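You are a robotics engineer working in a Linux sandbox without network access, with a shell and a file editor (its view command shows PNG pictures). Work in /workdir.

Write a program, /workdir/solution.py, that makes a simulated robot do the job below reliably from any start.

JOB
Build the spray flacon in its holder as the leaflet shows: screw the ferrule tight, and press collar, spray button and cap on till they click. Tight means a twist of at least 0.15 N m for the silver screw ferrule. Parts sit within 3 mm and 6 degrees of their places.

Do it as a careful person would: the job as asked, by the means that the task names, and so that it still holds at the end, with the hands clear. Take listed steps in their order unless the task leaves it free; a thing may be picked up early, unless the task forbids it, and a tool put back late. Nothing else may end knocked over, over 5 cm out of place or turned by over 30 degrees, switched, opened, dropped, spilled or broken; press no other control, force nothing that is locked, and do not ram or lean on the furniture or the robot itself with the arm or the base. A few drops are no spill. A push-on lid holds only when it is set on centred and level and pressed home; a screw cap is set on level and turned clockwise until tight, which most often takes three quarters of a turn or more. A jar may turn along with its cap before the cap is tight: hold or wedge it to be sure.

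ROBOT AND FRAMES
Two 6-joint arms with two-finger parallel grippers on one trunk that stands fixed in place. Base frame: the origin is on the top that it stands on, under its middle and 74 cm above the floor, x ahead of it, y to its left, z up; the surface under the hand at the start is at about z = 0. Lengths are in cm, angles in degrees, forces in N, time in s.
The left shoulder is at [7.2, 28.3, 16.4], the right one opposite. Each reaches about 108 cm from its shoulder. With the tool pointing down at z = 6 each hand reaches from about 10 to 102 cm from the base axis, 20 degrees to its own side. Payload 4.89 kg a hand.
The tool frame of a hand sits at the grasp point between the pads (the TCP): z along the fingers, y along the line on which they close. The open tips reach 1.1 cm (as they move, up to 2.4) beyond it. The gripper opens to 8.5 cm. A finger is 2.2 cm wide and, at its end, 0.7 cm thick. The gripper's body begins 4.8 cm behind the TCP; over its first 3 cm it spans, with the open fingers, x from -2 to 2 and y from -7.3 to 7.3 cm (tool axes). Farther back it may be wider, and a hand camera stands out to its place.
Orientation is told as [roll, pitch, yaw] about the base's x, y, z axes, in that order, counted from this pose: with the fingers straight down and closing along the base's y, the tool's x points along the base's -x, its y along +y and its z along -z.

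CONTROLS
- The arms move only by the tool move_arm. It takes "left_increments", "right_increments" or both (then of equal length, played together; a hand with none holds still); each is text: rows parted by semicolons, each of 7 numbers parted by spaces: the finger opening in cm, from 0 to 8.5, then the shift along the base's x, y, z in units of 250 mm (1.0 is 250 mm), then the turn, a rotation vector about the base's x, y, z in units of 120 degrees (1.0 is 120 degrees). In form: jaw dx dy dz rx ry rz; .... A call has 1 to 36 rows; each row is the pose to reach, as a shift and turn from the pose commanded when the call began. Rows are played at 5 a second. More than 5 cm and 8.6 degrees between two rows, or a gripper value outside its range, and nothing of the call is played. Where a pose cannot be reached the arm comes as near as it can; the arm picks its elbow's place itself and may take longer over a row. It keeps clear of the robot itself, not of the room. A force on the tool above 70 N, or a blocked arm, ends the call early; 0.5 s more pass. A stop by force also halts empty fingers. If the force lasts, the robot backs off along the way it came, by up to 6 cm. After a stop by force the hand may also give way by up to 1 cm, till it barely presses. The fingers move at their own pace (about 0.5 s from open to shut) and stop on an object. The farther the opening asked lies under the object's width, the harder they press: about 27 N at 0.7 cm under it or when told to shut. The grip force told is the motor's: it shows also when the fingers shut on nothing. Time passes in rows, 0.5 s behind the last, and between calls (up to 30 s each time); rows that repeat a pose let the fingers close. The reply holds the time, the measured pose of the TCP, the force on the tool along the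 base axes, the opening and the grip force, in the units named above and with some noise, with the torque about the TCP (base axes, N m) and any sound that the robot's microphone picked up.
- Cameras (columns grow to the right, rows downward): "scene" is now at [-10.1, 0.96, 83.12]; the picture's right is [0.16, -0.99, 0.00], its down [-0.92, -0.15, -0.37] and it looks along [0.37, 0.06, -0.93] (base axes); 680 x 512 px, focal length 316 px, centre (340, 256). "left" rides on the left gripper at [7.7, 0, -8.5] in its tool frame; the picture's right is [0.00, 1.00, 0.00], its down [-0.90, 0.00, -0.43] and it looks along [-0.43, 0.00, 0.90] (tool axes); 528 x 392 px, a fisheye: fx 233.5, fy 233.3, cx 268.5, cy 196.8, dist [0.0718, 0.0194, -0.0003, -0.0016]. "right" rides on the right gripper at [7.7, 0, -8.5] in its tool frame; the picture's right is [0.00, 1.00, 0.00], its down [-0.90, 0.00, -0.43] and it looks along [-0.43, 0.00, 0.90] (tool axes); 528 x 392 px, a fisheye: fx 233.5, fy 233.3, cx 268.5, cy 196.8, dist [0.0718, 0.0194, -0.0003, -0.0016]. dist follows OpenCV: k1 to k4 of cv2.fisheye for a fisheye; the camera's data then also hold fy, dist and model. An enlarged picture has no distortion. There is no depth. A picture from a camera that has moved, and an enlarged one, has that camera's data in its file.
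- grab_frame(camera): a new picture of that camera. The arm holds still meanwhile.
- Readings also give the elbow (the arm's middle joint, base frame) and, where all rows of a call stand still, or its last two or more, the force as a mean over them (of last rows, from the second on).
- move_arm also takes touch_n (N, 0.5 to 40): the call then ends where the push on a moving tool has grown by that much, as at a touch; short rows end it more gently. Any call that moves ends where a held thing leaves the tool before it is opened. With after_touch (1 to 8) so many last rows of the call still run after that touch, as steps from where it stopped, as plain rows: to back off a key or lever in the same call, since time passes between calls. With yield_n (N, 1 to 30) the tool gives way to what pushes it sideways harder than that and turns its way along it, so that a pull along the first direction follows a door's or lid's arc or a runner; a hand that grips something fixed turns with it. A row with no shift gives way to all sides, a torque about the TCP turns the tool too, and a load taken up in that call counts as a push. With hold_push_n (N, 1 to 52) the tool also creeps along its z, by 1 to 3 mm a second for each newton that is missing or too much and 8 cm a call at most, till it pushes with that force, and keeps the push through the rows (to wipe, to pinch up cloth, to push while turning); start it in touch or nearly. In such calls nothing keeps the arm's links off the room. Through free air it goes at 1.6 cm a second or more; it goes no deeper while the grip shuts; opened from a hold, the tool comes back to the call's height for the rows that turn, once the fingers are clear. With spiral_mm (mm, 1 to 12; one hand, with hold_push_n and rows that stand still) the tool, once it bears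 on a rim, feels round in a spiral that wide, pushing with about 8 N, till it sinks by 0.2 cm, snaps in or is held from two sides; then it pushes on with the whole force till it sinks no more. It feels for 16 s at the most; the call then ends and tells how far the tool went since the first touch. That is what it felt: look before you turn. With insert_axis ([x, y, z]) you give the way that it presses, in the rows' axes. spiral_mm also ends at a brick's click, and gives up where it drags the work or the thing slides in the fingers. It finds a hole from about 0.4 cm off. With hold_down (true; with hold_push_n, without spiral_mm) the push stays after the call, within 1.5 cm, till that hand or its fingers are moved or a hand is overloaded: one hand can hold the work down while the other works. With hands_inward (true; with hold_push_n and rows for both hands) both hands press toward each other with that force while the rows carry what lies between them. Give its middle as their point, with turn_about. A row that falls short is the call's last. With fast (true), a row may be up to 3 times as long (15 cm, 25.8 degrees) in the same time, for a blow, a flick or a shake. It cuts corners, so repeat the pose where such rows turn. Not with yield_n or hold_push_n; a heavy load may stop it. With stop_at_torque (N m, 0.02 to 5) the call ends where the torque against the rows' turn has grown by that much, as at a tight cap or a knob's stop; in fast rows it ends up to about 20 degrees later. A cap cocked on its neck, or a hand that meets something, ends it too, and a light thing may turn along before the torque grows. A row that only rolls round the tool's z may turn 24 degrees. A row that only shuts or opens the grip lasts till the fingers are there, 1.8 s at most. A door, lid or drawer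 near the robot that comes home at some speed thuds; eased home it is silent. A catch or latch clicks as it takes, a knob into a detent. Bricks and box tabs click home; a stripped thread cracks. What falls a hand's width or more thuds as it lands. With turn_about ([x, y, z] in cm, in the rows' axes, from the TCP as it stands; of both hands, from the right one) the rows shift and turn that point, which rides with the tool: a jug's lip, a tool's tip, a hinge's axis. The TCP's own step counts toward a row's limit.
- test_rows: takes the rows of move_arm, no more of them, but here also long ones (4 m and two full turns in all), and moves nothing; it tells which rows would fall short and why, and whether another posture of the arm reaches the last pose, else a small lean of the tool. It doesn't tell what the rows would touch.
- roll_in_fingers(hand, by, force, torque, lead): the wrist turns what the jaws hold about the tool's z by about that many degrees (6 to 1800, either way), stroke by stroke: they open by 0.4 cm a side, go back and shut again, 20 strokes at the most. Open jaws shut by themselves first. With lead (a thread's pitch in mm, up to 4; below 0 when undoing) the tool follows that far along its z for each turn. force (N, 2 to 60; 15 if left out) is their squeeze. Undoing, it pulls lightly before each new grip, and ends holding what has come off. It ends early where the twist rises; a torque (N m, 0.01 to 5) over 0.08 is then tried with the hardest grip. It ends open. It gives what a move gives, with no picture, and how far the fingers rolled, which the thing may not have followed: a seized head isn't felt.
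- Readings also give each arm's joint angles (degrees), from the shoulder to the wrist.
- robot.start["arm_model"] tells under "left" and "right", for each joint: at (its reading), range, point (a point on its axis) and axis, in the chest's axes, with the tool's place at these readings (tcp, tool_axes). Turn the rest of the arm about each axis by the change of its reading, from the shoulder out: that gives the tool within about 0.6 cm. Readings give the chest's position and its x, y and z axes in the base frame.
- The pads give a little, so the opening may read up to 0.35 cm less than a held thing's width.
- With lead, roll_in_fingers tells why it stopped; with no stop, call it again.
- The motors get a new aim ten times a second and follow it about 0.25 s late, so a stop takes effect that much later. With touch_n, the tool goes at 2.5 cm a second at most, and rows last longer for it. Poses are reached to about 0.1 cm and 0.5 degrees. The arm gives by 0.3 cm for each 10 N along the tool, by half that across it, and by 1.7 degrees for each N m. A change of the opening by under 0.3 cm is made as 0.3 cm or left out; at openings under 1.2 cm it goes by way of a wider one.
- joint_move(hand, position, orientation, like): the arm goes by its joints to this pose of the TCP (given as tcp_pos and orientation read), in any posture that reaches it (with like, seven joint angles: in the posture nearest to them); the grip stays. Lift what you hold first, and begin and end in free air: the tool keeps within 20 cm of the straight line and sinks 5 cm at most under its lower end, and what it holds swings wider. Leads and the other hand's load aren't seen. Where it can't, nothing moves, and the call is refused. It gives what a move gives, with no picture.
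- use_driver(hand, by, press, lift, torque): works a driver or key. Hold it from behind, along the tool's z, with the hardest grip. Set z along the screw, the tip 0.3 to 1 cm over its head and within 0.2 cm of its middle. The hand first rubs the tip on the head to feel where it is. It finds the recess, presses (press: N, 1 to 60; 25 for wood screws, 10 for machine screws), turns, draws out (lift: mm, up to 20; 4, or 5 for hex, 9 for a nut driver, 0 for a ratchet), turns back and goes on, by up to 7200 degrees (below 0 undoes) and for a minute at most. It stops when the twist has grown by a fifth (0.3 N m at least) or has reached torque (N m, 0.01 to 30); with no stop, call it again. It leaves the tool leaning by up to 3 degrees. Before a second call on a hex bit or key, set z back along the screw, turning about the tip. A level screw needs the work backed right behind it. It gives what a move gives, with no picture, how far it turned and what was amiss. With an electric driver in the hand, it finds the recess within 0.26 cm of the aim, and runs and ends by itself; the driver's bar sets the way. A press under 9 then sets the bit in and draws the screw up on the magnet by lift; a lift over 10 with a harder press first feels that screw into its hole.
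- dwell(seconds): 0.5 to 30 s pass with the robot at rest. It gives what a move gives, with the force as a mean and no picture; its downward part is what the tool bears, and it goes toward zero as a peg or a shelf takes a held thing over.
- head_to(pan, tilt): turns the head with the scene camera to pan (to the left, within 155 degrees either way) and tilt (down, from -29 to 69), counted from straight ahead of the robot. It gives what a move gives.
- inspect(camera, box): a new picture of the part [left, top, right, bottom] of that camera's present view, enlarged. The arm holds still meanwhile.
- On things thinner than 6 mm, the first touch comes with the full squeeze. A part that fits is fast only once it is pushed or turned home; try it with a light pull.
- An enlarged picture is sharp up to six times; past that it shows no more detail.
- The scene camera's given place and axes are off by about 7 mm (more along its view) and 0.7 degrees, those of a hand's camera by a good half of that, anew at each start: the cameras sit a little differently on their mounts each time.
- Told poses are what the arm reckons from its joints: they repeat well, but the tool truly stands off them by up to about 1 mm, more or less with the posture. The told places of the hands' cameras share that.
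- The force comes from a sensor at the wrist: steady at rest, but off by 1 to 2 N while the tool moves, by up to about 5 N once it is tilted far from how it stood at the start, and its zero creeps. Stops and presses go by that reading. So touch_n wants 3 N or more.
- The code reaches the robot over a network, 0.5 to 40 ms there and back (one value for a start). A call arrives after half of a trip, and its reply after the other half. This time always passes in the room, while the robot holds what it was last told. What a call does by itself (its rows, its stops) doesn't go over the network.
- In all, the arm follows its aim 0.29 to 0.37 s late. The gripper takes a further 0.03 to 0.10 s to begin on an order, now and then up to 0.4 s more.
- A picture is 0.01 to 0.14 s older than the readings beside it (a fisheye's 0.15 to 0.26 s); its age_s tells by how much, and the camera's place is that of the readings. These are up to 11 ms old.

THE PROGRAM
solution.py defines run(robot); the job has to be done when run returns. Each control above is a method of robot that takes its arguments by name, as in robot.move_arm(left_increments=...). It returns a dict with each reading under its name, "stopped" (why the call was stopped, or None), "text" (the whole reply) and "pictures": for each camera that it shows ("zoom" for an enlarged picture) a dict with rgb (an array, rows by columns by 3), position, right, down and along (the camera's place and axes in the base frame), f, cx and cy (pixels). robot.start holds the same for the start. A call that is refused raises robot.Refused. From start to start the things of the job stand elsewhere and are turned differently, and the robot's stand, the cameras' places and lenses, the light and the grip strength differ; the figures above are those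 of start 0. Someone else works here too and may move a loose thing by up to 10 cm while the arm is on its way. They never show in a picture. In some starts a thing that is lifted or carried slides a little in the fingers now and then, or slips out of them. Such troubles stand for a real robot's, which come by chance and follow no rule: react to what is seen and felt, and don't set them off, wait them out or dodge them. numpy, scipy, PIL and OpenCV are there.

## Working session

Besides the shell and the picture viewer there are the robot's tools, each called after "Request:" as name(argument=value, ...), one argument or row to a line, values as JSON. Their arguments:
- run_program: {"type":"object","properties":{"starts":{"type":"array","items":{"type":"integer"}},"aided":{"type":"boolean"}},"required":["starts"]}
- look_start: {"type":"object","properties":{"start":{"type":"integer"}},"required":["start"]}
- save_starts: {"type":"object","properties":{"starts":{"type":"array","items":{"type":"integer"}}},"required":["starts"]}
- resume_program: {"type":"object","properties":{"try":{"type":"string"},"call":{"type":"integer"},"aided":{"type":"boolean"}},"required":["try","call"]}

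Start 0 reads:
t: 0.0
left_tcp_pos: [60.83, 33.2, 30.47]
left_orientation: [-0.1, 0.0, 0.0]
left_wrist_force: [0.0, 0.0, 0.0]
left_torque: [0.0, 0.0, 0.0]
left_grip_width: 8.52
left_grip_force: 0.1
left_joint angles: [-4.9, 6.5, 0.0, 89.2, 95.8, 89.9, -4.9]
left_elbow: [10.9, 41.71, 58.61]
right_tcp_pos: [53.08, -18.05, 30.95]
right_orientation: [0.0, 0.0, -0.1]
right_wrist_force: [0.0, 0.0, 0.0]
right_torque: [0.0, 0.0, 0.0]
right_grip_width: 8.52
right_grip_force: 0.1
right_joint angles: [12.3, 2.8, 0.0, 92.6, 95.4, 90.0, 12.3]
right_elbow: [7.91, -40.91, 58.91]
chest position: [0.01, 0.0, 16.39]
chest axes: [[1.0, -0.0002, 0.0], [0.0002, 1.0, 0.0], [0.0, 0.0, 1.0]]
head pan, tilt: [9.2, 68.1]
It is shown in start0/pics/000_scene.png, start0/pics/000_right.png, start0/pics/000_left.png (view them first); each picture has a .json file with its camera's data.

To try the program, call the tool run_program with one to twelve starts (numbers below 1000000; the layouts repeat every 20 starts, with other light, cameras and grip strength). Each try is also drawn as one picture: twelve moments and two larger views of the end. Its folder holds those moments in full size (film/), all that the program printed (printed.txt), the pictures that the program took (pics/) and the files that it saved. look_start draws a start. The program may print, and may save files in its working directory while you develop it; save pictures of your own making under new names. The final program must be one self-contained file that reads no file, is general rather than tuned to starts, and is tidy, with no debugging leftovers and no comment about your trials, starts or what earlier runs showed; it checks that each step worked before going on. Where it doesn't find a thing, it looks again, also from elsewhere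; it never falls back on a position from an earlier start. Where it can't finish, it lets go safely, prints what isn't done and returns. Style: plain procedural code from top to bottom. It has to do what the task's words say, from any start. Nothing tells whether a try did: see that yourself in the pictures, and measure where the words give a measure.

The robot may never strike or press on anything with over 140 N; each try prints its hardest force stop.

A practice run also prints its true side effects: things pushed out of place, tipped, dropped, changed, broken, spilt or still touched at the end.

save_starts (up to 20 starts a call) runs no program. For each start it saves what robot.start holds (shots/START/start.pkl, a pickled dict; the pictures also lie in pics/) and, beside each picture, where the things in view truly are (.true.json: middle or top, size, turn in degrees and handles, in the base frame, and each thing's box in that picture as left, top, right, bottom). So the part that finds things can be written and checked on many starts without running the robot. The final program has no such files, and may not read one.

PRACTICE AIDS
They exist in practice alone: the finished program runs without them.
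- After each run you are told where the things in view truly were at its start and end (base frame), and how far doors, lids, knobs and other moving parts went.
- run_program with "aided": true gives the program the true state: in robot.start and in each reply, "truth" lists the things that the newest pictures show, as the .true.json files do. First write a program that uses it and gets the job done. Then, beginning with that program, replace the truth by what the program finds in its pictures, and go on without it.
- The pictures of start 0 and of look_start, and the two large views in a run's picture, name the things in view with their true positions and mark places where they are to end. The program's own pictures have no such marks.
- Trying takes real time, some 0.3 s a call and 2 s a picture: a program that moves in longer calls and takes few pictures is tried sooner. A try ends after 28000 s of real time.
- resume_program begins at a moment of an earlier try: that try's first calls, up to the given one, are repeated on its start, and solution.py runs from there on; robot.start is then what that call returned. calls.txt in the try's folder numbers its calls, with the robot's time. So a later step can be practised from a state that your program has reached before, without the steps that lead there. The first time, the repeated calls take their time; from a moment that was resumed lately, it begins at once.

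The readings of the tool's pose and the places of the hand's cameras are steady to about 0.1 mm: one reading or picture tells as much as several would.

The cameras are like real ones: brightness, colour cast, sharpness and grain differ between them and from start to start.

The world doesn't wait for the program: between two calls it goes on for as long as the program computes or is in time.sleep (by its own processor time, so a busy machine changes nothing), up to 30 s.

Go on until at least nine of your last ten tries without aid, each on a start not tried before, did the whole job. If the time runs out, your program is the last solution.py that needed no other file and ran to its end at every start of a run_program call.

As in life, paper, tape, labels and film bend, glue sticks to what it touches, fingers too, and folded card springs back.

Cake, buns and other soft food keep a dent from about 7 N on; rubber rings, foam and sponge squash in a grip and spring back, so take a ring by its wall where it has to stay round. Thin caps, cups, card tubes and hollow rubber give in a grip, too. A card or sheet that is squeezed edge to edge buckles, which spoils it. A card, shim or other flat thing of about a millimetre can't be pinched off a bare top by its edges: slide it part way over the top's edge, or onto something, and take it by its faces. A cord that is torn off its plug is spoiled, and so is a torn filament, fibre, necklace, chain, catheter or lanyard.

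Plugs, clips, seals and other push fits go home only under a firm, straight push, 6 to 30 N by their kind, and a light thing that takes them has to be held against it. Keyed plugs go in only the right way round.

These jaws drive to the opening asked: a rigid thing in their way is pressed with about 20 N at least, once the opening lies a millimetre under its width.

```bash
cd /workdir; ls -laR . | head -50; cat start0/pics/*.json
```

```text
.:
total 16
drwxr-xr-x  4 agent agent 4096 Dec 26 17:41 .
drwxr-xr-x 22 root  root  4096 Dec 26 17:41 ..
drwxr-xr-x  2 agent agent 4096 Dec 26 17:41 pics
drwxr-xr-x  3 agent agent 4096 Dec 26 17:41 start0

./pics:
total 8
drwxr-xr-x 2 agent agent 4096 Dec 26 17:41 .
drwxr-xr-x 4 agent agent 4096 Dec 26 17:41 ..

./start0:
total 12
drwxr-xr-x 3 agent agent 4096 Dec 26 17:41 .
drwxr-xr-x 4 agent agent 4096 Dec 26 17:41 ..
drwxr-xr-x 2 agent agent 4096 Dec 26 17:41 pics

./start0/pics:
total 1068
drwxr-xr-x 2 agent agent   4096 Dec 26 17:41 .
drwxr-xr-x 3 agent agent   4096 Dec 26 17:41 ..
-rw-r--r-- 1 agent agent    270 Jan  1  1970 000_left.json
-rw-r--r-- 1 agent agent 295099 Jan  1  1970 000_left.png
-rw-r--r-- 1 agent agent    269 Jan  1  1970 000_right.json
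-rw-r--r-- 1 agent agent 301575 Jan  1  1970 000_right.png
-rw-r--r-- 1 agent agent    192 Jan  1  1970 000_scene.json
-rw-r--r-- 1 agent agent 469778 Jan  1  1970 000_scene.png
{"position": [53.11, 33.26, 38.93], "right": [-0.0006, 1.0, -0.0013], "down": [0.9024, 0.0011, 0.4309], "along": [0.4309, -0.001, -0.9024], "f": 233.5, "cx": 268.5, "cy": 196.8, "fy": 233.3, "dist": [0.0718, 0.0194, -0.0003, -0.0016], "model": "fisheye", "age_s": 0.193}{"position": [45.48, -18.09, 39.44], "right": [0.001, 1.0, 0.0008], "down": [0.9029, -0.0012, 0.4299], "along": [0.4299, 0.0002, -0.9029], "f": 233.5, "cx": 268.5, "cy": 196.8, "fy": 233.3, "dist": [0.0718, 0.0194, -0.0003, -0.0016], "model": "fisheye", "age_s": 0.187}{"position": [-10.1, 0.96, 83.12], "right": [0.16, -0.9871, 0.0], "down": [-0.9158, -0.1484, -0.3731], "along": [0.3683, 0.0597, -0.9278], "f": 316.0, "cx": 340.0, "cy": 256.0, "age_s": 0.045}
```

View /workdir/start0/pics/000_scene.png

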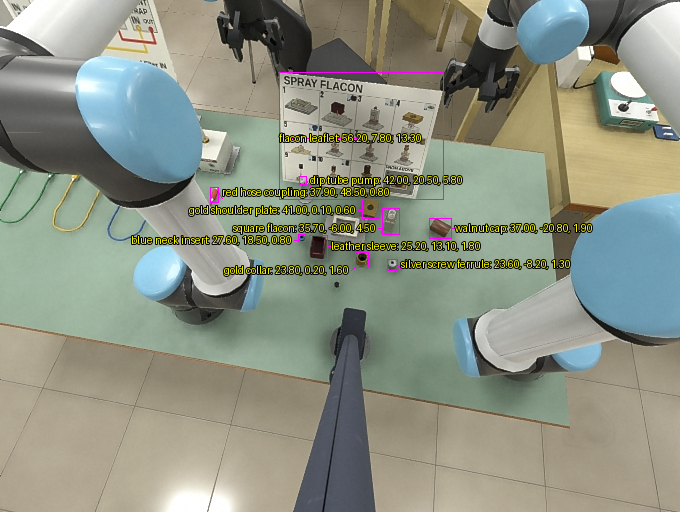

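View /workdir/start0/pics/000_right.png

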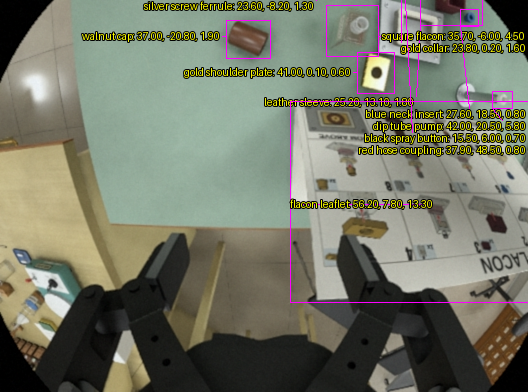

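View /workdir/start0/pics/000_left.png

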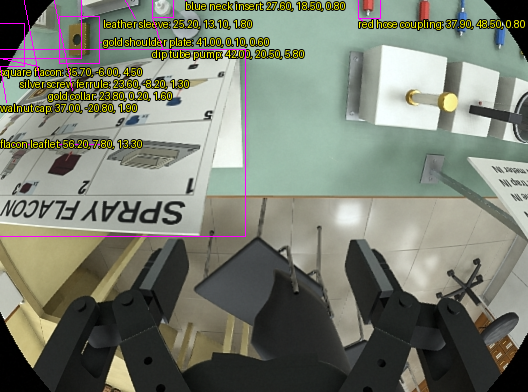

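Request:
save_starts(
  starts=[0,1,2,3,4,5,6,7,8,9,10,11,12,13,14,15,16,17,18,19],
)

```text
shots/0: start.pkl, pics/000_scene.true.json, pics/000_right.true.json, pics/000_left.true.json
shots/1: start.pkl, pics/000_scene.true.json, pics/000_right.true.json, pics/000_left.true.json
shots/2: start.pkl, pics/000_scene.true.json, pics/000_right.true.json, pics/000_left.true.json
shots/3: start.pkl, pics/000_scene.true.json, pics/000_right.true.json, pics/000_left.true.json
shots/4: start.pkl, pics/000_scene.true.json, pics/000_right.true.json, pics/000_left.true.json
shots/5: start.pkl, pics/000_scene.true.json, pics/000_right.true.json, pics/000_left.true.json
shots/6: start.pkl, pics/000_scene.true.json, pics/000_right.true.json, pics/000_left.true.json
shots/7: start.pkl, pics/000_scene.true.json, pics/000_right.true.json, pics/000_left.true.json
shots/8: start.pkl, pics/000_scene.true.json, pics/000_right.true.json, pics/000_left.true.json
shots/9: start.pkl, pics/000_scene.true.json, pics/000_right.true.json, pics/000_left.true.json
shots/10: start.pkl, pics/000_scene.true.json, pics/000_right.true.json, pics/000_left.true.json
shots/11: start.pkl, pics/000_scene.true.json, pics/000_right.true.json, pics/000_left.true.json
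shots/12: start.pkl, pics/000_scene.true.json, pics/000_right.true.json, pics/000_left.true.json
shots/13: start.pkl, pics/000_scene.true.json, pics/000_right.true.json, pics/000_left.true.json
shots/14: start.pkl, pics/000_scene.true.json, pics/000_right.true.json, pics/000_left.true.json
shots/15: start.pkl, pics/000_scene.true.json, pics/000_right.true.json, pics/000_left.true.json
shots/16: start.pkl, pics/000_scene.true.json, pics/000_right.true.json, pics/000_left.true.json
shots/17: start.pkl, pics/000_scene.true.json, pics/000_right.true.json, pics/000_left.true.json
shots/18: start.pkl, pics/000_scene.true.json, pics/000_right.true.json, pics/000_left.true.json
shots/19: start.pkl, pics/000_scene.true.json, pics/000_right.true.json, pics/000_left.true.json
```

```bash
cd /workdir; ls -R shots | head -40; cat shots/0/pics/*scene*.true.json; nproc; free -g; python3 -c "import cv2,scipy,numpy;print(cv2.__version__,scipy.__version__,numpy.__version__)"; pip list 2>/dev/null
```

```text
shots:
0
1
10
11
12
13
14
15
16
17
18
19
2
3
4
5
6
7
8
9

shots/0:
pics
start.pkl

shots/0/pics:
000_left.json
000_left.png
000_left.true.json
000_right.json
000_right.png
000_right.true.json
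000_scene.json
000_scene.png
000_scene.true.json

shots/1:
pics
start.pkl
{"time_s": 0.0, "things": [{"name": "leather sleeve", "centre": [25.2, 13.1, 1.8], "size": [5.5, 3.9, 3.6], "yaw": -178.0, "tilt": 0, "foot_top_z": [0.0, 3.6], "box": [309, 235, 327, 259]}, {"name": "square flacon", "centre": [35.7, -6.0, 4.5], "size": [4.8, 3.2, 9.0], "yaw": -8.0, "tilt": 0, "foot_top_z": [0.0, 9.0], "box": [382, 208, 399, 234]}, {"name": "gold shoulder plate", "centre": [41.0, 0.1, 0.6], "size": [5.5, 3.9, 1.2], "yaw": 173.0, "tilt": 0, "foot_top_z": [0.0, 1.2], "box": [362, 199, 379, 218]}, {"name": "blue neck insert", "centre": [27.6, 18.5, 0.8], "size": [1.8, 1.8, 1.5], "yaw": 151.0, "tilt": 0, "foot_top_z": [0.0, 1.5], "box": [298, 234, 305, 241]}, {"name": "dip tube pump", "centre": [42.0, 20.5, 5.8], "size": [1.8, 1.8, 10.3], "yaw": -90.0, "tilt": 0, "foot_top_z": [0.6, 10.9], "box": [299, 176, 306, 184]}, {"name": "silver screw ferrule", "centre": [23.6, -8.2, 1.3], "size": [2.4, 2.4, 2.6], "yaw": -94.0, "tilt": 0, "foot_top_z": [0.0, 2.6], "box": [387, 259, 397, 270]}, {"name": "gold collar", "centre": [23.8, 0.2, 1.6], "size": [3.6, 3.6, 3.1], "yaw": -23.0, "tilt": 0, "foot_top_z": [0.0, 3.1], "box": [355, 252, 368, 267]}, {"name": "black spray button", "centre": [15.5, 6.0, 0.7], "size": [1.4, 1.4, 1.4], "yaw": -8.0, "tilt": 0, "foot_top_z": [0.0, 1.4]}, {"name": "walnut cap", "centre": [37.0, -20.8, 1.9], "size": [3.9, 3.9, 5.2], "yaw": 65.0, "tilt": 90, "foot_top_z": [0.0, 3.9], "box": [429, 218, 451, 238]}, {"name": "flacon leaflet", "centre": [56.2, 7.8, 13.3], "size": [42.0, 19.3, 26.5], "yaw": -90.0, "tilt": 0, "foot_top_z": [0.0, 26.5], "box": [279, 72, 443, 199]}, {"name": "red hose coupling", "centre": [37.9, 48.5, 0.8], "size": [1.5, 1.5, 5.2], "yaw": -90.0, "tilt":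 90, "foot_top_z": [0.0, 1.5], "box": [210, 187, 218, 202]}]}2
               total        used        free      shared  buff/cache   available
Mem:               3           0           3           0           0           3
Swap:              0           0           0
4.12.0 1.16.1 2.3.5
```

```bash
cd /workdir; cat > showtruth.py <<'E'
import json,sys,pickle
for s in range(20):
    d={}
    for c in ['scene','left','right']:
        for t in json.load(open(f'shots/{s}/pics/000_{c}.true.json'))['things']:
            d.setdefault(t['name'],t)
    st=pickle.load(open(f'shots/{s}/start.pkl','rb'))
    print('---',s,st['left_tcp_pos'],st['right_tcp_pos'],st['pictures']['scene']['position'],st['head pan, tilt'] if 'head pan, tilt' in st else '')
    for n,t in d.items():
        print('  ',n,t['centre'],t['size'],t['yaw'],t['tilt'],{k:v for k,v in t.items() if k not in('name','centre','size','yaw','tilt','box','foot_top_z')})
E
python3 showtruth.py; python3 -c "
import pickle
st=pickle.load(open('shots/0/start.pkl','rb'))
for k,v in st.items():
    if k!='pictures': print(k,':',v)
print({k:(v if k!='rgb' else v.shape) for k,v in st['pictures']['left'].items()})
"
```

```text
--- 0 [60.83, 33.2, 30.47] [53.08, -18.05, 30.95] [-10.1    0.96  83.12] [9.2, 68.1]
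   leather sleeve [25.2, 13.1, 1.8] [5.5, 3.9, 3.6] -178.0 0 {}
   square flacon [35.7, -6.0, 4.5] [4.8, 3.2, 9.0] -8.0 0 {}
   gold shoulder plate [41.0, 0.1, 0.6] [5.5, 3.9, 1.2] 173.0 0 {}
   blue neck insert [27.6, 18.5, 0.8] [1.8, 1.8, 1.5] 151.0 0 {}
   dip tube pump [42.0, 20.5, 5.8] [1.8, 1.8, 10.3] -90.0 0 {}
   silver screw ferrule [23.6, -8.2, 1.3] [2.4, 2.4, 2.6] -94.0 0 {}
   gold collar [23.8, 0.2, 1.6] [3.6, 3.6, 3.1] -23.0 0 {}
   black spray button [15.5, 6.0, 0.7] [1.4, 1.4, 1.4] -8.0 0 {}
   walnut cap [37.0, -20.8, 1.9] [3.9, 3.9, 5.2] 65.0 90 {}
   flacon leaflet [56.2, 7.8, 13.3] [42.0, 19.3, 26.5] -90.0 0 {}
   red hose coupling [37.9, 48.5, 0.8] [1.5, 1.5, 5.2] -90.0 90 {}
--- 1 [52.05, 41.52, 31.44] [38.79, 0.54, 34.51] [-9.33  1.18 83.77] [10.0, 62.3]
   leather sleeve [46.1, 37.5, 1.8] [5.5, 3.9, 3.6] 71.0 0 {}
   square flacon [21.5, -1.4, 4.5] [4.8, 3.2, 9.0] -118.0 0 {}
   gold shoulder plate [29.3, 29.9, 0.6] [5.5, 3.9, 1.2] -38.0 0 {}
   blue neck insert [12.9, 29.8, 0.8] [1.8, 1.8, 1.5] 120.0 0 {}
   dip tube pump [42.0, 20.5, 5.8] [1.8, 1.8, 10.3] -90.0 0 {}
   silver screw ferrule [29.2, -19.9, 1.3] [2.4, 2.4, 2.6] -104.0 0 {}
   gold collar [30.3, -4.9, 1.6] [3.6, 3.6, 3.1] -10.0 0 {}
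   black spray button [27.1, 21.9, 0.7] [1.4, 1.4, 1.4] -46.0 0 {}
   walnut cap [35.7, -17.3, 1.9] [3.9, 3.9, 5.2] 81.0 90 {}
   flacon leaflet [56.7, 6.8, 13.3] [42.0, 19.3, 26.5] -95.0 0 {}
   red hose coupling [37.9, 48.5, 0.8] [1.5, 1.5, 5.2] -90.0 90 {}
   blue hose coupling [37.9, 66.5, 0.8] [1.5, 1.5, 5.2] -90.0 90 {}
--- 2 [51.26, 22.82, 25.08] [49.79, -25.84, 24.85] [-9.44 -1.44 83.72] [-12.4, 62.8]
   leather sleeve [22.4, 23.4, 1.8] [5.5, 3.9, 3.6] 126.0 0 {}
   square flacon [28.1, 10.6, 4.5] [4.8, 3.2, 9.0] 49.0 0 {}
   gold shoulder plate [19.3, 7.3, 0.6] [5.5, 3.9, 1.2] 154.0 0 {}
   blue neck insert [27.4, -19.0, 0.8] [1.8, 1.8, 1.5] -167.0 0 {}
   dip tube pump [37.0, 10.5, 5.8] [1.8, 1.8, 10.3] -90.0 0 {}
   silver screw ferrule [32.4, -19.0, 1.3] [2.4, 2.4, 2.6] 159.0 0 {}
   gold collar [8.6, -1.1, 1.6] [3.6, 3.6, 3.1] 166.0 0 {}
   black spray button [18.1, -29.3, 0.7] [1.4, 1.4, 1.4] -22.0 0 {}
   walnut cap [28.8, -40.7, 1.9] [3.9, 3.9, 5.2] 44.0 90 {}
   flacon leaflet [49.9, -14.2, 13.3] [42.0, 19.3, 26.5] -85.0 0 {}
   red hose coupling [32.9, 38.5, 0.8] [1.5, 1.5, 5.2] -90.0 90 {}
--- 3 [52.83, 52.58, 29.0] [56.05, -2.42, 32.9] [-9.62 -1.23 83.53] [-10.9, 64.4]
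   leather sleeve [46.9, 22.2, 1.8] [5.5, 3.9, 3.6] -5.0 0 {}
   square flacon [24.5, 23.1, 4.5] [4.8, 3.2, 9.0] 104.0 0 {}
   gold shoulder plate [4.2, 9.9, 0.6] [5.5, 3.9, 1.2] -57.0 0 {}
   blue neck insert [37.5, 12.8, 0.8] [1.8, 1.8, 1.5] -28.0 0 {}
   dip tube pump [37.0, 20.5, 5.8] [1.8, 1.8, 10.3] -90.0 0 {}
   silver screw ferrule [14.7, -6.1, 1.3] [2.4, 2.4, 2.6] 178.0 0 {}
   gold collar [15.4, -13.1, 1.6] [3.6, 3.6, 3.1] 135.0 0 {}
   black spray button [30.8, -24.4, 0.7] [1.4, 1.4, 1.4] 131.0 0 {}
   walnut cap [16.5, 6.8, 1.9] [3.9, 3.9, 5.2] -53.0 90 {}
   flacon leaflet [53.9, -6.6, 13.3] [42.0, 19.3, 26.5] -88.0 0 {}
   red hose coupling [32.9, 48.5, 0.8] [1.5, 1.5, 5.2] -90.0 90 {}
   blue hose coupling [32.9, 66.5, 0.8] [1.5, 1.5, 5.2] -90.0 90 {}
--- 4 [51.93, 21.46, 30.54] [53.15, -29.08, 29.51] [-9.07 -1.48 84.05] [-12.0, 60.0]
   leather sleeve [20.0, 8.9, 1.8] [5.5, 3.9, 3.6] -102.0 0 {}
   square flacon [22.9, -12.3, 4.5] [4.8, 3.2, 9.0] 140.0 0 {}
   gold shoulder plate [39.5, -9.0, 0.6] [5.5, 3.9, 1.2] -41.0 0 {}
   blue neck insert [28.8, -24.1, 0.8] [1.8, 1.8, 1.5] -94.0 0 {}
   dip tube pump [37.0, 10.5, 5.8] [1.8, 1.8, 10.3] -90.0 0 {}
   silver screw ferrule [12.0, -25.2, 1.3] [2.4, 2.4, 2.6] -57.0 0 {}
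   gold collar [14.7, -1.5, 1.6] [3.6, 3.6, 3.1] -168.0 0 {}
   black spray button [31.6, 7.8, 0.7] [1.4, 1.4, 1.4] 41.0 0 {}
   walnut cap [35.9, -22.7, 1.9] [3.9, 3.9, 5.2] -80.0 90 {}
   flacon leaflet [54.8, -13.6, 13.3] [42.0, 19.3, 26.5] -92.0 0 {}
   red hose coupling [32.9, 38.5, 0.8] [1.5, 1.5, 5.2] -90.0 90 {}
--- 5 [54.07, 15.04, 28.97] [65.71, -44.09, 30.64] [-10.1   -0.71  82.89] [-6.9, 68.8]
   leather sleeve [10.2, 21.6, 1.8] [5.5, 3.9, 3.6] -53.0 0 {}
   square flacon [30.3, -2.0, 4.5] [4.8, 3.2, 9.0] 8.0 0 {}
   gold shoulder plate [21.1, -13.5, 0.6] [5.5, 3.9, 1.2] -58.0 0 {}
   blue neck insert [16.4, -6.0, 0.8] [1.8, 1.8, 1.5] -114.0 0 {}
   dip tube pump [32.0, 15.5, 5.8] [1.8, 1.8, 10.3] -90.0 0 {}
   silver screw ferrule [30.8, 11.5, 1.3] [2.4, 2.4, 2.6] -168.0 0 {}
   gold collar [9.8, -18.1, 1.6] [3.6, 3.6, 3.1] 7.0 0 {}
   black spray button [11.8, 9.6, 0.7] [1.4, 1.4, 1.4] 43.0 0 {}
   walnut cap [16.6, -31.4, 1.9] [3.9, 3.9, 5.2] 54.0 90 {}
   flacon leaflet [49.4, -4.6, 13.3] [42.0, 19.3, 26.5] -93.0 0 {}
stopped : None
text : t: 0.0
left_tcp_pos: [60.83, 33.2, 30.47]
left_orientation: [-0.1, 0.0, 0.0]
left_wrist_force: [0.0, 0.0, 0.0]
left_torque: [0.0, 0.0, 0.0]
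left_grip_width: 8.52
left_grip_force: 0.1
left_joint angles: [-4.9, 6.5, 0.0, 89.2, 95.8, 89.9, -4.9]
left_elbow: [10.9, 41.71, 58.61]
right_tcp_pos: [53.08, -18.05, 30.95]
right_orientation: [0.0, 0.0, -0.1]
right_wrist_force: [0.0, 0.0, 0.0]
right_torque: [0.0, 0.0, 0.0]
right_grip_width: 8.52
right_grip_force: 0.1
right_joint angles: [12.3, 2.8, 0.0, 92.6, 95.4, 90.0, 12.3]
right_elbow: [7.91, -40.91, 58.91]
chest position: [0.01, 0.0, 16.39]
chest axes: [[1.0, -0.0002, 0.0], [0.0002, 1.0, 0.0], [0.0, 0.0, 1.0]]
head pan, tilt: [9.2, 68.1]
t : 0.0
left_tcp_pos : [60.83, 33.2, 30.47]
left_orientation : [-0.1, 0.0, 0.0]
left_wrist_force : [0.0, 0.0, 0.0]
left_torque : [0.0, 0.0, 0.0]
left_grip_width : 8.52
left_grip_force : 0.1
left_joint angles : [-4.9, 6.5, 0.0, 89.2, 95.8, 89.9, -4.9]
left_elbow : [10.9, 41.71, 58.61]
right_tcp_pos : [53.08, -18.05, 30.95]
right_orientation : [0.0, 0.0, -0.1]
right_wrist_force : [0.0, 0.0, 0.0]
right_torque : [0.0, 0.0, 0.0]
right_grip_width : 8.52
right_grip_force : 0.1
right_joint angles : [12.3, 2.8, 0.0, 92.6, 95.4, 90.0, 12.3]
right_elbow : [7.91, -40.91, 58.91]
chest position : [0.01, 0.0, 16.39]
chest axes : [[1.0, -0.0002, 0.0], [0.0002, 1.0, 0.0], [0.0, 0.0, 1.0]]
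head pan, tilt : [9.2, 68.1]
arm_model : {'left': {'at': [-4.9, 6.55, 0.0, 89.22, 95.8, 89.91, -4.88], 'range': [[-170.0, 170.0], [-95.0, 112.0], [0.0, 0.0], [2.0, 164.0], [-66.0, 273.0], [-170.0, 170.0], [-175.0, 175.0]], 'point': [[6.0, 42.0, 0.0], [7.18, 28.25, 0.0], [7.18, 28.25, 0.0], [10.89, 41.72, 42.23], [49.75, 45.04, 38.29], [50.83, 32.39, 38.29], [60.8, 33.23, 28.29]], 'axis': [[0.0, 0.0, -1.0], [-0.0853, 0.9964, 0.0], [0.0, 0.0, 0.0], [-0.0853, 0.9964, 0.0], [0.0853, -0.9964, 0.0], [0.9964, 0.0853, 0.0006], [-0.0007, 0.0016, 1.0]], 'slides': [False, False, False, False, False, False, False], 'tcp': [60.81, 33.2, 14.09], 'tool_axes': [[-1.0, -0.0003, -0.0007], [-0.0003, 1.0, -0.0016], [0.0007, -0.0016, -1.0]]}, 'right': {'at': [12.27, 2.82, 0.0, 92.56, 95.35, 89.98, 12.32], 'range': [[-170.0, 170.0], [-95.0, 112.0], [0.0, 0.0], [2.0, 164.0], [-66.0, 273.0], [-170.0, 170.0], [-175.0, 175.0]], 'point': [[6.0, -42.0, 0.0], [3.07, -28.52, 0.0], [3.07, -28.52, 0.0], [7.9, -40.87, 42.45], [46.03, -32.58, 38.77], [43.33, -20.17, 38.77], [53.1, -18.04, 28.77]], 'axis': [[0.0, 0.0, 1.0], [-0.2125, 0.9772, 0.0], [0.0, 0.0, 0.0], [-0.2125, 0.9772, 0.0], [0.2125, -0.9772, 0.0], [-0.9772, -0.2125, 0.0006], [-0.0006, 0.0003, -1.0]], 'slides': [False, False, False, False, False, False, False], 'tcp': [53.09, -18.04, 14.56], 'tool_axes': [[-1.0, 0.0009, 0.0006], [0.0009, 1.0, 0.0003], [-0.0006, 0.0003, -1.0]]}}
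{'position': array([53.11, 33.26, 38.93]), 'right': array([-6.0e-04,  1.0e+00, -1.3e-03]), 'down': array([0.9024, 0.0011, 0.4309]), 'along': array([ 0.4309, -0.001 , -0.9024]), 'f': 233.5, 'cx': 268.5, 'cy': 196.8, 'fy': 233.3, 'dist': array([ 0.0718,  0.0194, -0.0003, -0.0016]), 'model': 'fisheye', 'age_s': 0.193, 'rgb': (392, 528, 3)}Traceback (most recent call last):
  File "/workdir/showtruth.py", line 10, in <module>
    print('  ',n,t['centre'],t['size'],t['yaw'],t['tilt'],{k:v for k,v in t.items() if k not in('name','centre','size','yaw','tilt','box','foot_top_z')})
                             ~^^^^^^^^
KeyError: 'size'
```

```bash
cd /workdir; cat > showtruth.py <<'E'
import json,sys,pickle
for s in range(5,20):
    d={}
    for c in ['scene','left','right']:
        for t in json.load(open(f'shots/{s}/pics/000_{c}.true.json'))['things']:
            d.setdefault(t['name'],t)
    st=pickle.load(open(f'shots/{s}/start.pkl','rb'))
    print('---',s,st['left_tcp_pos'],st['right_tcp_pos'],st['pictures']['scene']['position'],st['head pan, tilt'] if 'head pan, tilt' in st else '')
    o=[]
    for n,t in d.items():
        if 'size' not in t: o.append(str(t)); continue
        if 'hose' in n: continue
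        o.append(f"{n.split()[-1]} {t['centre'][:2]} y{t['yaw']:.0f}"+(f" t{t['tilt']}" if t['tilt'] else ''))
    print('   ','; '.join(o))
E
python3 showtruth.py; python3 -c "
from PIL import Image
ims=[Image.open(f'shots/{s}/pics/000_scene.png') for s in range(20)]
for k in range(2):
    W=Image.new('RGB',(680*3,512*3))
    for i,im in enumerate(ims[k*9+1:k*9+10]): W.paste(im,((i%3)*680,(i//3)*512))
    W.save(f'pics/m{k}.png')
"
```

```text
--- 5 [54.07, 15.04, 28.97] [65.71, -44.09, 30.64] [-10.1   -0.71  82.89] [-6.9, 68.8]
    sleeve [10.2, 21.6] y-53; flacon [30.3, -2.0] y8; plate [21.1, -13.5] y-58; insert [16.4, -6.0] y-114; pump [32.0, 15.5] y-90; ferrule [30.8, 11.5] y-168; collar [9.8, -18.1] y7; button [11.8, 9.6] y43; cap [16.6, -31.4] y54 t90; leaflet [49.4, -4.6] y-93; {'name': 'speed dial of the magnetic stirrer', 'centre': [77.3, -80.5, 7.9], 'handles': [[77.3, -80.5, 8.7]], 'moves': 'turns', 'axis': [0.0, 0.0, -1.0], 'pivot': [77.3, -80.5, 6.9], 'now': 0.0, 'shut_open': [0.0, 270.0]}
--- 6 [46.92, 30.72, 31.66] [53.29, -17.48, 31.55] [-9.20e+00 -6.00e-02  8.38e+01] [-0.5, 62.1]
    sleeve [40.0, 13.8] y-149; flacon [20.6, 3.8] y81; plate [36.4, 27.1] y-75; insert [24.6, 17.9] y117; pump [47.0, 10.5] y-90; ferrule [29.8, -1.7] y49; collar [22.8, -22.6] y90; button [14.8, -4.8] y158; cap [21.2, -3.9] y126 t90; leaflet [60.3, 2.3] y-89
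--- 7 [61.17, 42.8, 26.35] [55.47, -8.44, 31.36] [-9.32  0.3  83.69] [2.5, 62.9]
    sleeve [47.3, 31.5] y123; flacon [36.4, 25.5] y140; plate [29.7, -8.7] y153; insert [22.3, 5.5] y53; pump [47.0, 15.5] y-90; ferrule [42.7, -11.0] y-108; collar [17.5, -1.9] y53; button [48.3, -18.7] y-86; cap [27.8, 6.6] y-92 t90; leaflet [62.3, -1.8] y-88
--- 8 [41.29, 49.7, 26.08] [38.52, 5.16, 29.91] [-9.68  2.72 83.87] [23.3, 61.5]
    sleeve [11.4, 26.1] y-83; flacon [38.0, 30.5] y120; plate [34.5, 40.7] y-53; insert [21.7, 18.7] y-126; pump [47.0, 25.5] y-90; ferrule [30.3, -5.5] y-169; collar [56.2, -7.1] y-169; button [49.1, 6.0] y-156; cap [28.2, 17.0] y-146 t90; leaflet [64.2, 22.0] y-90
--- 9 [55.76, -5.7, 30.69] [42.76, -45.52, 33.8] [-9.92 -0.46 83.21] [-4.3, 67.3]
    sleeve [33.1, -7.9] y91; flacon [42.9, 20.7] y-48; plate [10.6, -0.9] y142; insert [20.8, 3.8] y-80; pump [32.0, 5.5] y-90; ferrule [6.1, -9.0] y-61; collar [4.4, -21.1] y46; button [33.2, -17.9] y-165; cap [17.9, -23.0] y-72 t90; leaflet [48.7, -7.9] y-92
--- 10 [61.98, 37.84, 28.01] [55.45, -8.23, 30.11] [-9.25  0.32 83.75] [2.7, 62.4]
    sleeve [40.8, 13.0] y6; flacon [24.5, -6.9] y172; plate [29.3, 11.5] y-122; insert [49.2, 28.1] y174; pump [47.0, 15.5] y-90; ferrule [48.8, -2.7] y152; collar [18.1, -14.8] y47; button [29.3, -23.4] y-122; cap [20.1, 2.7] y-89 t90; leaflet [63.9, -4.4] y-85
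--- 11 [67.67, 32.75, 26.2] [54.52, -13.34, 30.79] [-8.56  2.73 84.98] [20.1, 52.9]
    sleeve [26.7, -6.2] y56; flacon [49.5, 27.3] y-28; plate [28.8, 17.6] y26; insert [31.8, -13.0] y-172; pump [47.0, 15.5] y-90; ferrule [15.0, 16.0] y155; collar [24.8, 9.8] y131; button [31.7, 11.5] y-89; cap [29.7, -22.9] y100 t90; leaflet [53.6, -10.3] y-101
--- 12 [52.19, 37.86, 24.2] [55.44, -8.66, 27.21] [-9.4   1.11 83.7 ] [9.6, 62.9]
    sleeve [26.8, 19.3] y-24; flacon [41.4, -0.8] y-44; plate [35.2, 32.4] y159; insert [14.8, 19.3] y-160; pump [47.0, 25.5] y-90; ferrule [29.7, 9.3] y-80; collar [17.9, -14.9] y132; button [46.5, 10.2] y162; cap [49.6, -2.8] y140 t90; leaflet [65.3, 10.3] y-90
--- 13 [55.84, 5.65, 27.93] [39.26, -45.39, 28.56] [-9.81 -1.74 83.47] [-15.7, 64.9]
    sleeve [25.6, -20.8] y110; flacon [23.1, 12.2] y80; plate [10.4, -2.2] y104; insert [29.4, 16.7] y-93; pump [42.0, 5.5] y-90; ferrule [32.0, -31.2] y78; collar [26.2, 2.5] y-133; button [25.4, -34.1] y150; cap [25.8, -40.6] y-63 t90; leaflet [57.8, -0.3] y-91
--- 14 [52.54, 38.27, 31.59] [62.49, -6.22, 24.52] [-9.33  1.49 83.82] [12.5, 61.9]
    sleeve [30.8, 33.4] y13; flacon [38.8, 21.1] y105; plate [30.2, 18.8] y-120; insert [19.0, -1.7] y-50; pump [47.0, 20.5] y-90; ferrule [26.7, 3.8] y-128; collar [45.6, 2.5] y-123; button [34.1, -8.7] y-161; cap [45.8, -9.9] y58 t90; leaflet [64.4, 13.1] y-86
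--- 15 [54.63, 12.81, 31.13] [46.72, -38.76, 34.55] [-9.56 -1.73 83.66] [-15.0, 63.2]
    sleeve [24.4, -14.9] y127; flacon [38.0, 6.7] y108; plate [49.6, 18.8] y-88; insert [43.6, 17.4] y96; pump [47.0, 5.5] y-90; ferrule [30.1, -31.1] y86; collar [50.7, -23.5] y46; button [17.4, -15.4] y152; cap [42.5, -34.9] y-55 t90; leaflet [65.2, -17.7] y-91
--- 16 [62.01, 19.69, 31.34] [47.62, -29.62, 32.42] [-9.55 -1.47 83.63] [-12.9, 63.5]
    sleeve [26.0, 16.6] y-57; flacon [19.9, 7.9] y74; plate [45.0, 6.8] y-167; insert [42.9, -1.0] y-127; pump [47.0, 0.5] y-90; ferrule [46.8, -28.1] y163; collar [40.7, -25.3] y12; button [48.6, -14.9] y100; cap [21.6, -20.5] y66 t90; leaflet [64.7, -11.9] y-90
--- 17 [47.32, 3.78, 29.92] [59.0, -41.71, 33.64] [-9.92 -0.14 83.2 ] [-1.3, 67.4]
    sleeve [23.7, -21.1] y56; flacon [19.8, 28.3] y-156; plate [9.0, -5.4] y147; insert [16.4, 8.4] y128; pump [37.0, 10.5] y-90; ferrule [37.7, 1.1] y-73; collar [32.5, -23.5] y126; button [42.6, -18.6] y150; cap [38.6, -11.0] y-108 t90; leaflet [55.6, -4.5] y-90
--- 18 [61.41, 34.63, 32.78] [56.19, -24.77, 26.15] [-10.24   2.49  83.35] [23.4, 66.1]
    sleeve [32.6, 18.3] y80; flacon [26.4, 24.1] y-71; plate [18.4, -0.4] y-89; insert [56.2, 15.5] y-132; pump [47.0, 15.5] y-90; ferrule [29.5, -1.3] y-50; collar [42.2, -9.7] y153; button [28.1, 7.6] y-116; cap [16.2, -17.4] y-108 t90; leaflet [59.2, -9.5] y-84
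--- 19 [53.6, 31.9, 31.09] [55.72, -6.65, 26.29] [-10.16   1.53  83.17] [14.6, 67.7]
    sleeve [21.7, 30.3] y11; flacon [26.6, 15.1] y-19; plate [17.2, -2.1] y-123; insert [16.8, 8.0] y-40; pump [37.0, 20.5] y-90; ferrule [14.0, 16.5] y-161; collar [26.3, -6.8] y77; button [33.2, 18.4] y-136; cap [11.2, -19.3] y-171 t90; leaflet [54.4, 7.2] y-90
```

View /workdir/pics/m0.png

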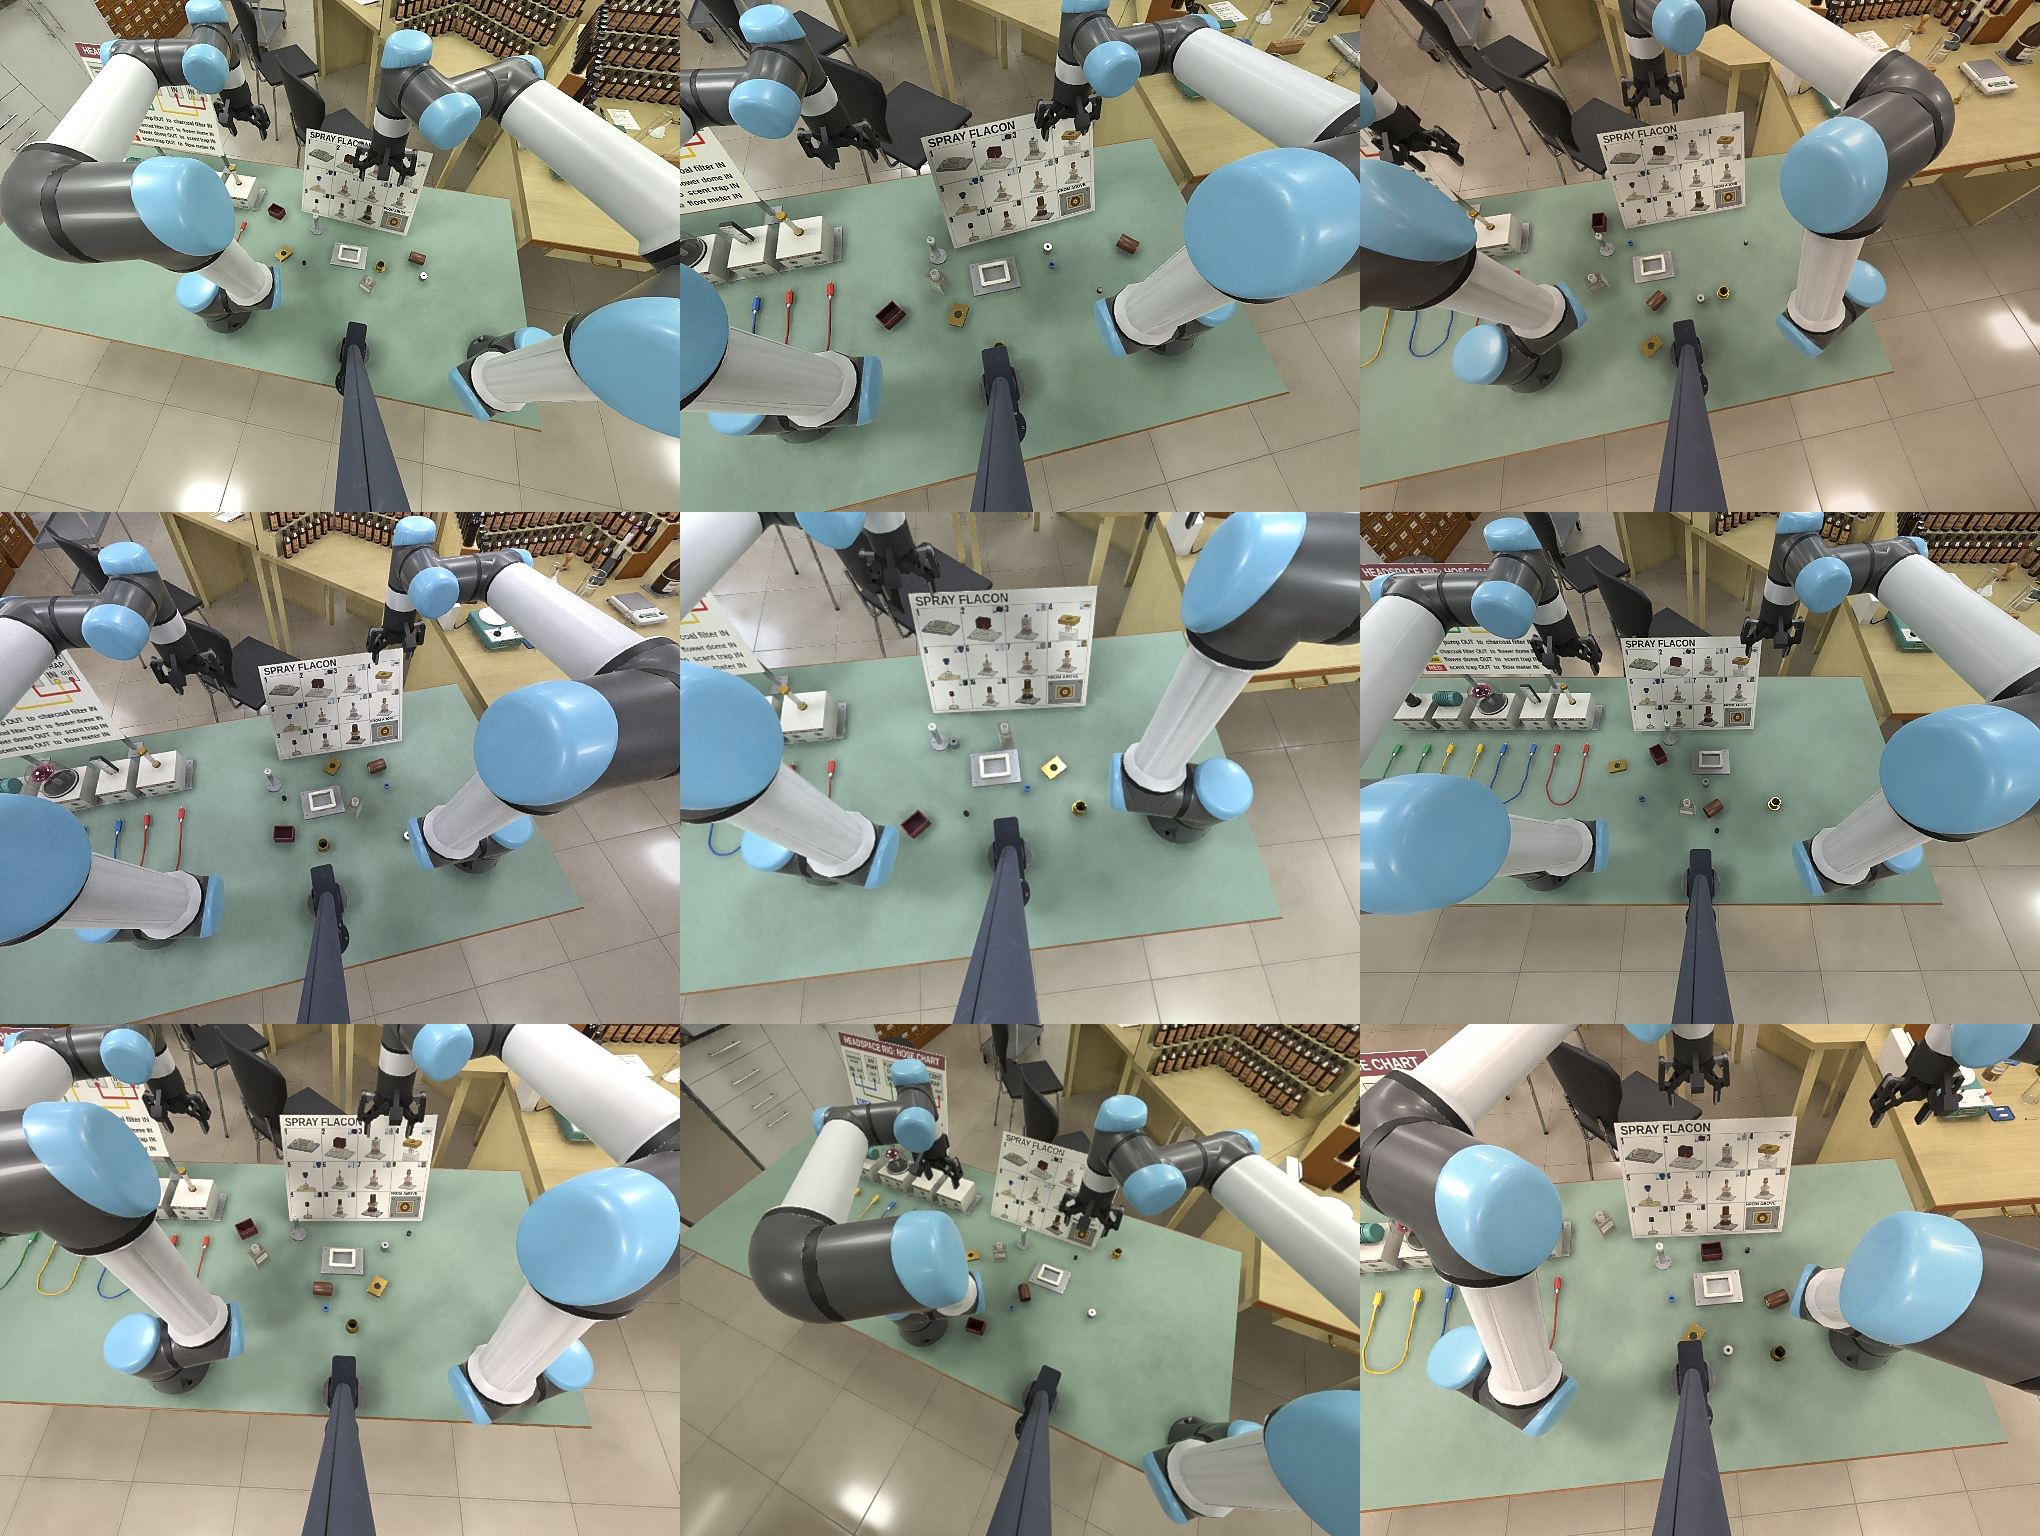

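```bash
cd /workdir; cat > solution.py <<'E'
import numpy as np
def run(robot):
    r=robot.inspect(camera='scene',box=[275,70,448,200]); print(r['text']); z=r['pictures']['zoom']; print({k:(v if k!='rgb' else v.shape) for k,v in z.items()})
    for box in ([278,85,362,145],[360,85,446,145],[278,120,362,198],[355,120,441,200],[290,170,400,290],[350,190,460,280]):
        r=robot.inspect(camera='scene',box=box); z=r['pictures']['zoom']; print({k:(v if k!='rgb' else v.shape) for k,v in z.items()})
    r=robot.inspect(camera='right',box=[215,0,400,110]); z=r['pictures']['zoom']; print({k:(v if k!='rgb' else v.shape) for k,v in z.items()})
    r=robot.inspect(camera='right',box=[380,0,528,120]); z=r['pictures']['zoom']; print({k:(v if k!='rgb' else v.shape) for k,v in z.items()})
E
```

```text
(no output)
```

Request:
run_program(
  starts=[0],
  aided=true,
)

```text
start 0: the program ran to its end; ended at 0 s after 9 calls; force stops 0; side effects: none; picture: runs/002_start0/film.png
truly, at the start (base frame, cm): leather sleeve middle [25.2, 13.1, 1.8], turned -178.0 degrees; square flacon middle [35.7, -6.0, 4.5], turned -8.0 degrees; gold shoulder plate middle [41.0, 0.1, 0.6], turned 173.0 degrees; blue neck insert middle [27.6, 18.5, 0.8], turned 151.0 degrees; dip tube pump middle [42.0, 20.5, 5.8], turned -90.0 degrees; silver screw ferrule middle [23.6, -8.2, 1.3], turned -94.0 degrees; gold collar middle [23.8, 0.2, 1.6], turned -23.0 degrees; black spray button middle [15.5, 6.0, 0.7], turned -8.0 degrees; walnut cap middle [37.0, -20.8, 1.9], turned 65.0 degrees; flacon leaflet middle [56.2, 7.8, 13.3], turned -90.0 degrees; red hose coupling middle [37.9, 48.5, 0.8], turned -90.0 degrees
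truly, at the end (base frame, cm): leather sleeve middle [25.2, 13.1, 1.8], turned -178.0 degrees; square flacon middle [35.7, -6.0, 4.5], turned -8.0 degrees; gold shoulder plate middle [41.0, 0.1, 0.6], turned 173.0 degrees; blue neck insert middle [27.6, 18.5, 0.8], turned 151.0 degrees; dip tube pump middle [42.0, 20.5, 5.8], turned -90.0 degrees; silver screw ferrule middle [23.6, -8.2, 1.3], turned -94.0 degrees; gold collar middle [23.8, 0.2, 1.6], turned -23.0 degrees; black spray button middle [15.5, 6.0, 0.7], turned -8.0 degrees; walnut cap middle [37.0, -20.8, 1.9], turned 65.0 degrees; flacon leaflet middle [56.2, 7.8, 13.3], turned -90.0 degrees; red hose coupling middle [37.9, 48.5, 0.8], turned -90.0 degrees
3.93 times; it has an f, cx and cy of its own
{'position': array([-10.1 ,   0.96,  83.12]), 'right': array([ 0.1601, -0.9871,  0.    ]), 'down': array([-0.9158, -0.1485, -0.3731]), 'along': array([ 0.3683,  0.0597, -0.9278]), 'f': 1242.0, 'cx': 255.5, 'cy': 731.6, 'age_s': 0.042, 'rgb': (512, 680, 3)}
{'position': array([-10.1 ,   0.96,  83.12]), 'right': array([ 0.1601, -0.9871,  0.    ]), 'down': array([-0.9158, -0.1486, -0.3731]), 'along': array([ 0.3683,  0.0597, -0.9278]), 'f': 2557.8, 'cx': 501.9, 'cy': 1397.4, 'age_s': 0.029, 'rgb': (512, 680, 3)}
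{'position': array([-10.1 ,   0.96,  83.12]), 'right': array([ 0.1602, -0.9871,  0.    ]), 'down': array([-0.9158, -0.1486, -0.3731]), 'along': array([ 0.3683,  0.0598, -0.9278]), 'f': 2498.4, 'cx': -158.1, 'cy': 1370.9, 'age_s': 0.025, 'rgb': (512, 680, 3)}
{'position': array([-10.1 ,   0.96,  83.12]), 'right': array([ 0.1602, -0.9871,  0.    ]), 'down': array([-0.9158, -0.1486, -0.3731]), 'along': array([ 0.3683,  0.0598, -0.9278]), 'f': 2074.0, 'cx': 471.3, 'cy': 892.7, 'age_s': 0.035, 'rgb': (512, 680, 3)}
{'position': array([-10.1 ,   0.96,  83.12]), 'right': array([ 0.1602, -0.9871,  0.    ]), 'down': array([-0.9158, -0.1486, -0.3731]), 'along': array([ 0.3683,  0.0598, -0.9278]), 'f': 2022.2, 'cx': -31.2, 'cy': 870.4, 'age_s': 0.045, 'rgb': (512, 680, 3)}
{'position': array([-10.1 ,   0.96,  83.12]), 'right': array([ 0.1602, -0.9871,  0.    ]), 'down': array([-0.9158, -0.1486, -0.3731]), 'along': array([ 0.3683,  0.0598, -0.9278]), 'f': 1348.1, 'cx': 318.7, 'cy': 366.9, 'age_s': 0.022, 'rgb': (512, 680, 3)}
{'position': array([-10.1 ,   0.96,  83.12]), 'right': array([ 0.1602, -0.9871,  0.    ]), 'down': array([-0.9158, -0.1486, -0.3731]), 'along': array([ 0.3683,  0.0598, -0.9278]), 'f': 1797.5, 'cx': -29.8, 'cy': 375.5, 'age_s': 0.032, 'rgb': (512, 680, 3)}
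{'position': array([ 45.47, -18.08,  39.45]), 'right': array([7.e-04, 1.e+00, 1.e-03]), 'down': array([ 0.903 , -0.001 ,  0.4297]), 'along': array([ 4.297e-01,  5.000e-04, -9.030e-01]), 'f': 504.3, 'cx': 143.4, 'cy': 649.7, 'age_s': 0.184, 'rgb': (528, 528, 3)}
{'position': array([ 45.47, -18.08,  39.45]), 'right': array([7.e-04, 1.e+00, 1.e-03]), 'down': array([ 0.903 , -0.001 ,  0.4297]), 'along': array([ 4.297e-01,  5.000e-04, -9.030e-01]), 'f': 296.0, 'cx': -106.9, 'cy': 634.5, 'age_s': 0.171, 'rgb': (528, 528, 3)}
```

```bash
cd /workdir; ls -R runs | head -50; cat runs/002_start0/calls.txt
```

```text
runs:
002_start0

runs/002_start0:
calls.txt
film
film.png
pics
printed.txt
solution.py

runs/002_start0/film:
00_0s.png
01_0s.png
02_0s.png
03_0s.png
04_0s.png
05_0s.png
06_0s.png
07_0s.png
08_0s.png
09_0s.png
10_0s.png
11_0s.png

runs/002_start0/pics:
000_left.json
000_left.png
000_right.json
000_right.png
000_scene.json
000_scene.png
001_zoom.json
001_zoom.png
002_zoom.json
002_zoom.png
003_zoom.json
003_zoom.png
004_zoom.json
004_zoom.png
005_zoom.json
005_zoom.png
006_zoom.json
006_zoom.png
007_zoom.json
007_zoom.png
008_zoom.json
008_zoom.png
009_zoom.json
009_zoom.png
1 0.0 s inspect
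2 0.1 s inspect
3 0.1 s inspect
4 0.1 s inspect
5 0.1 s inspect
6 0.1 s inspect
7 0.1 s inspect
8 0.1 s inspect
9 0.1 s inspect
```

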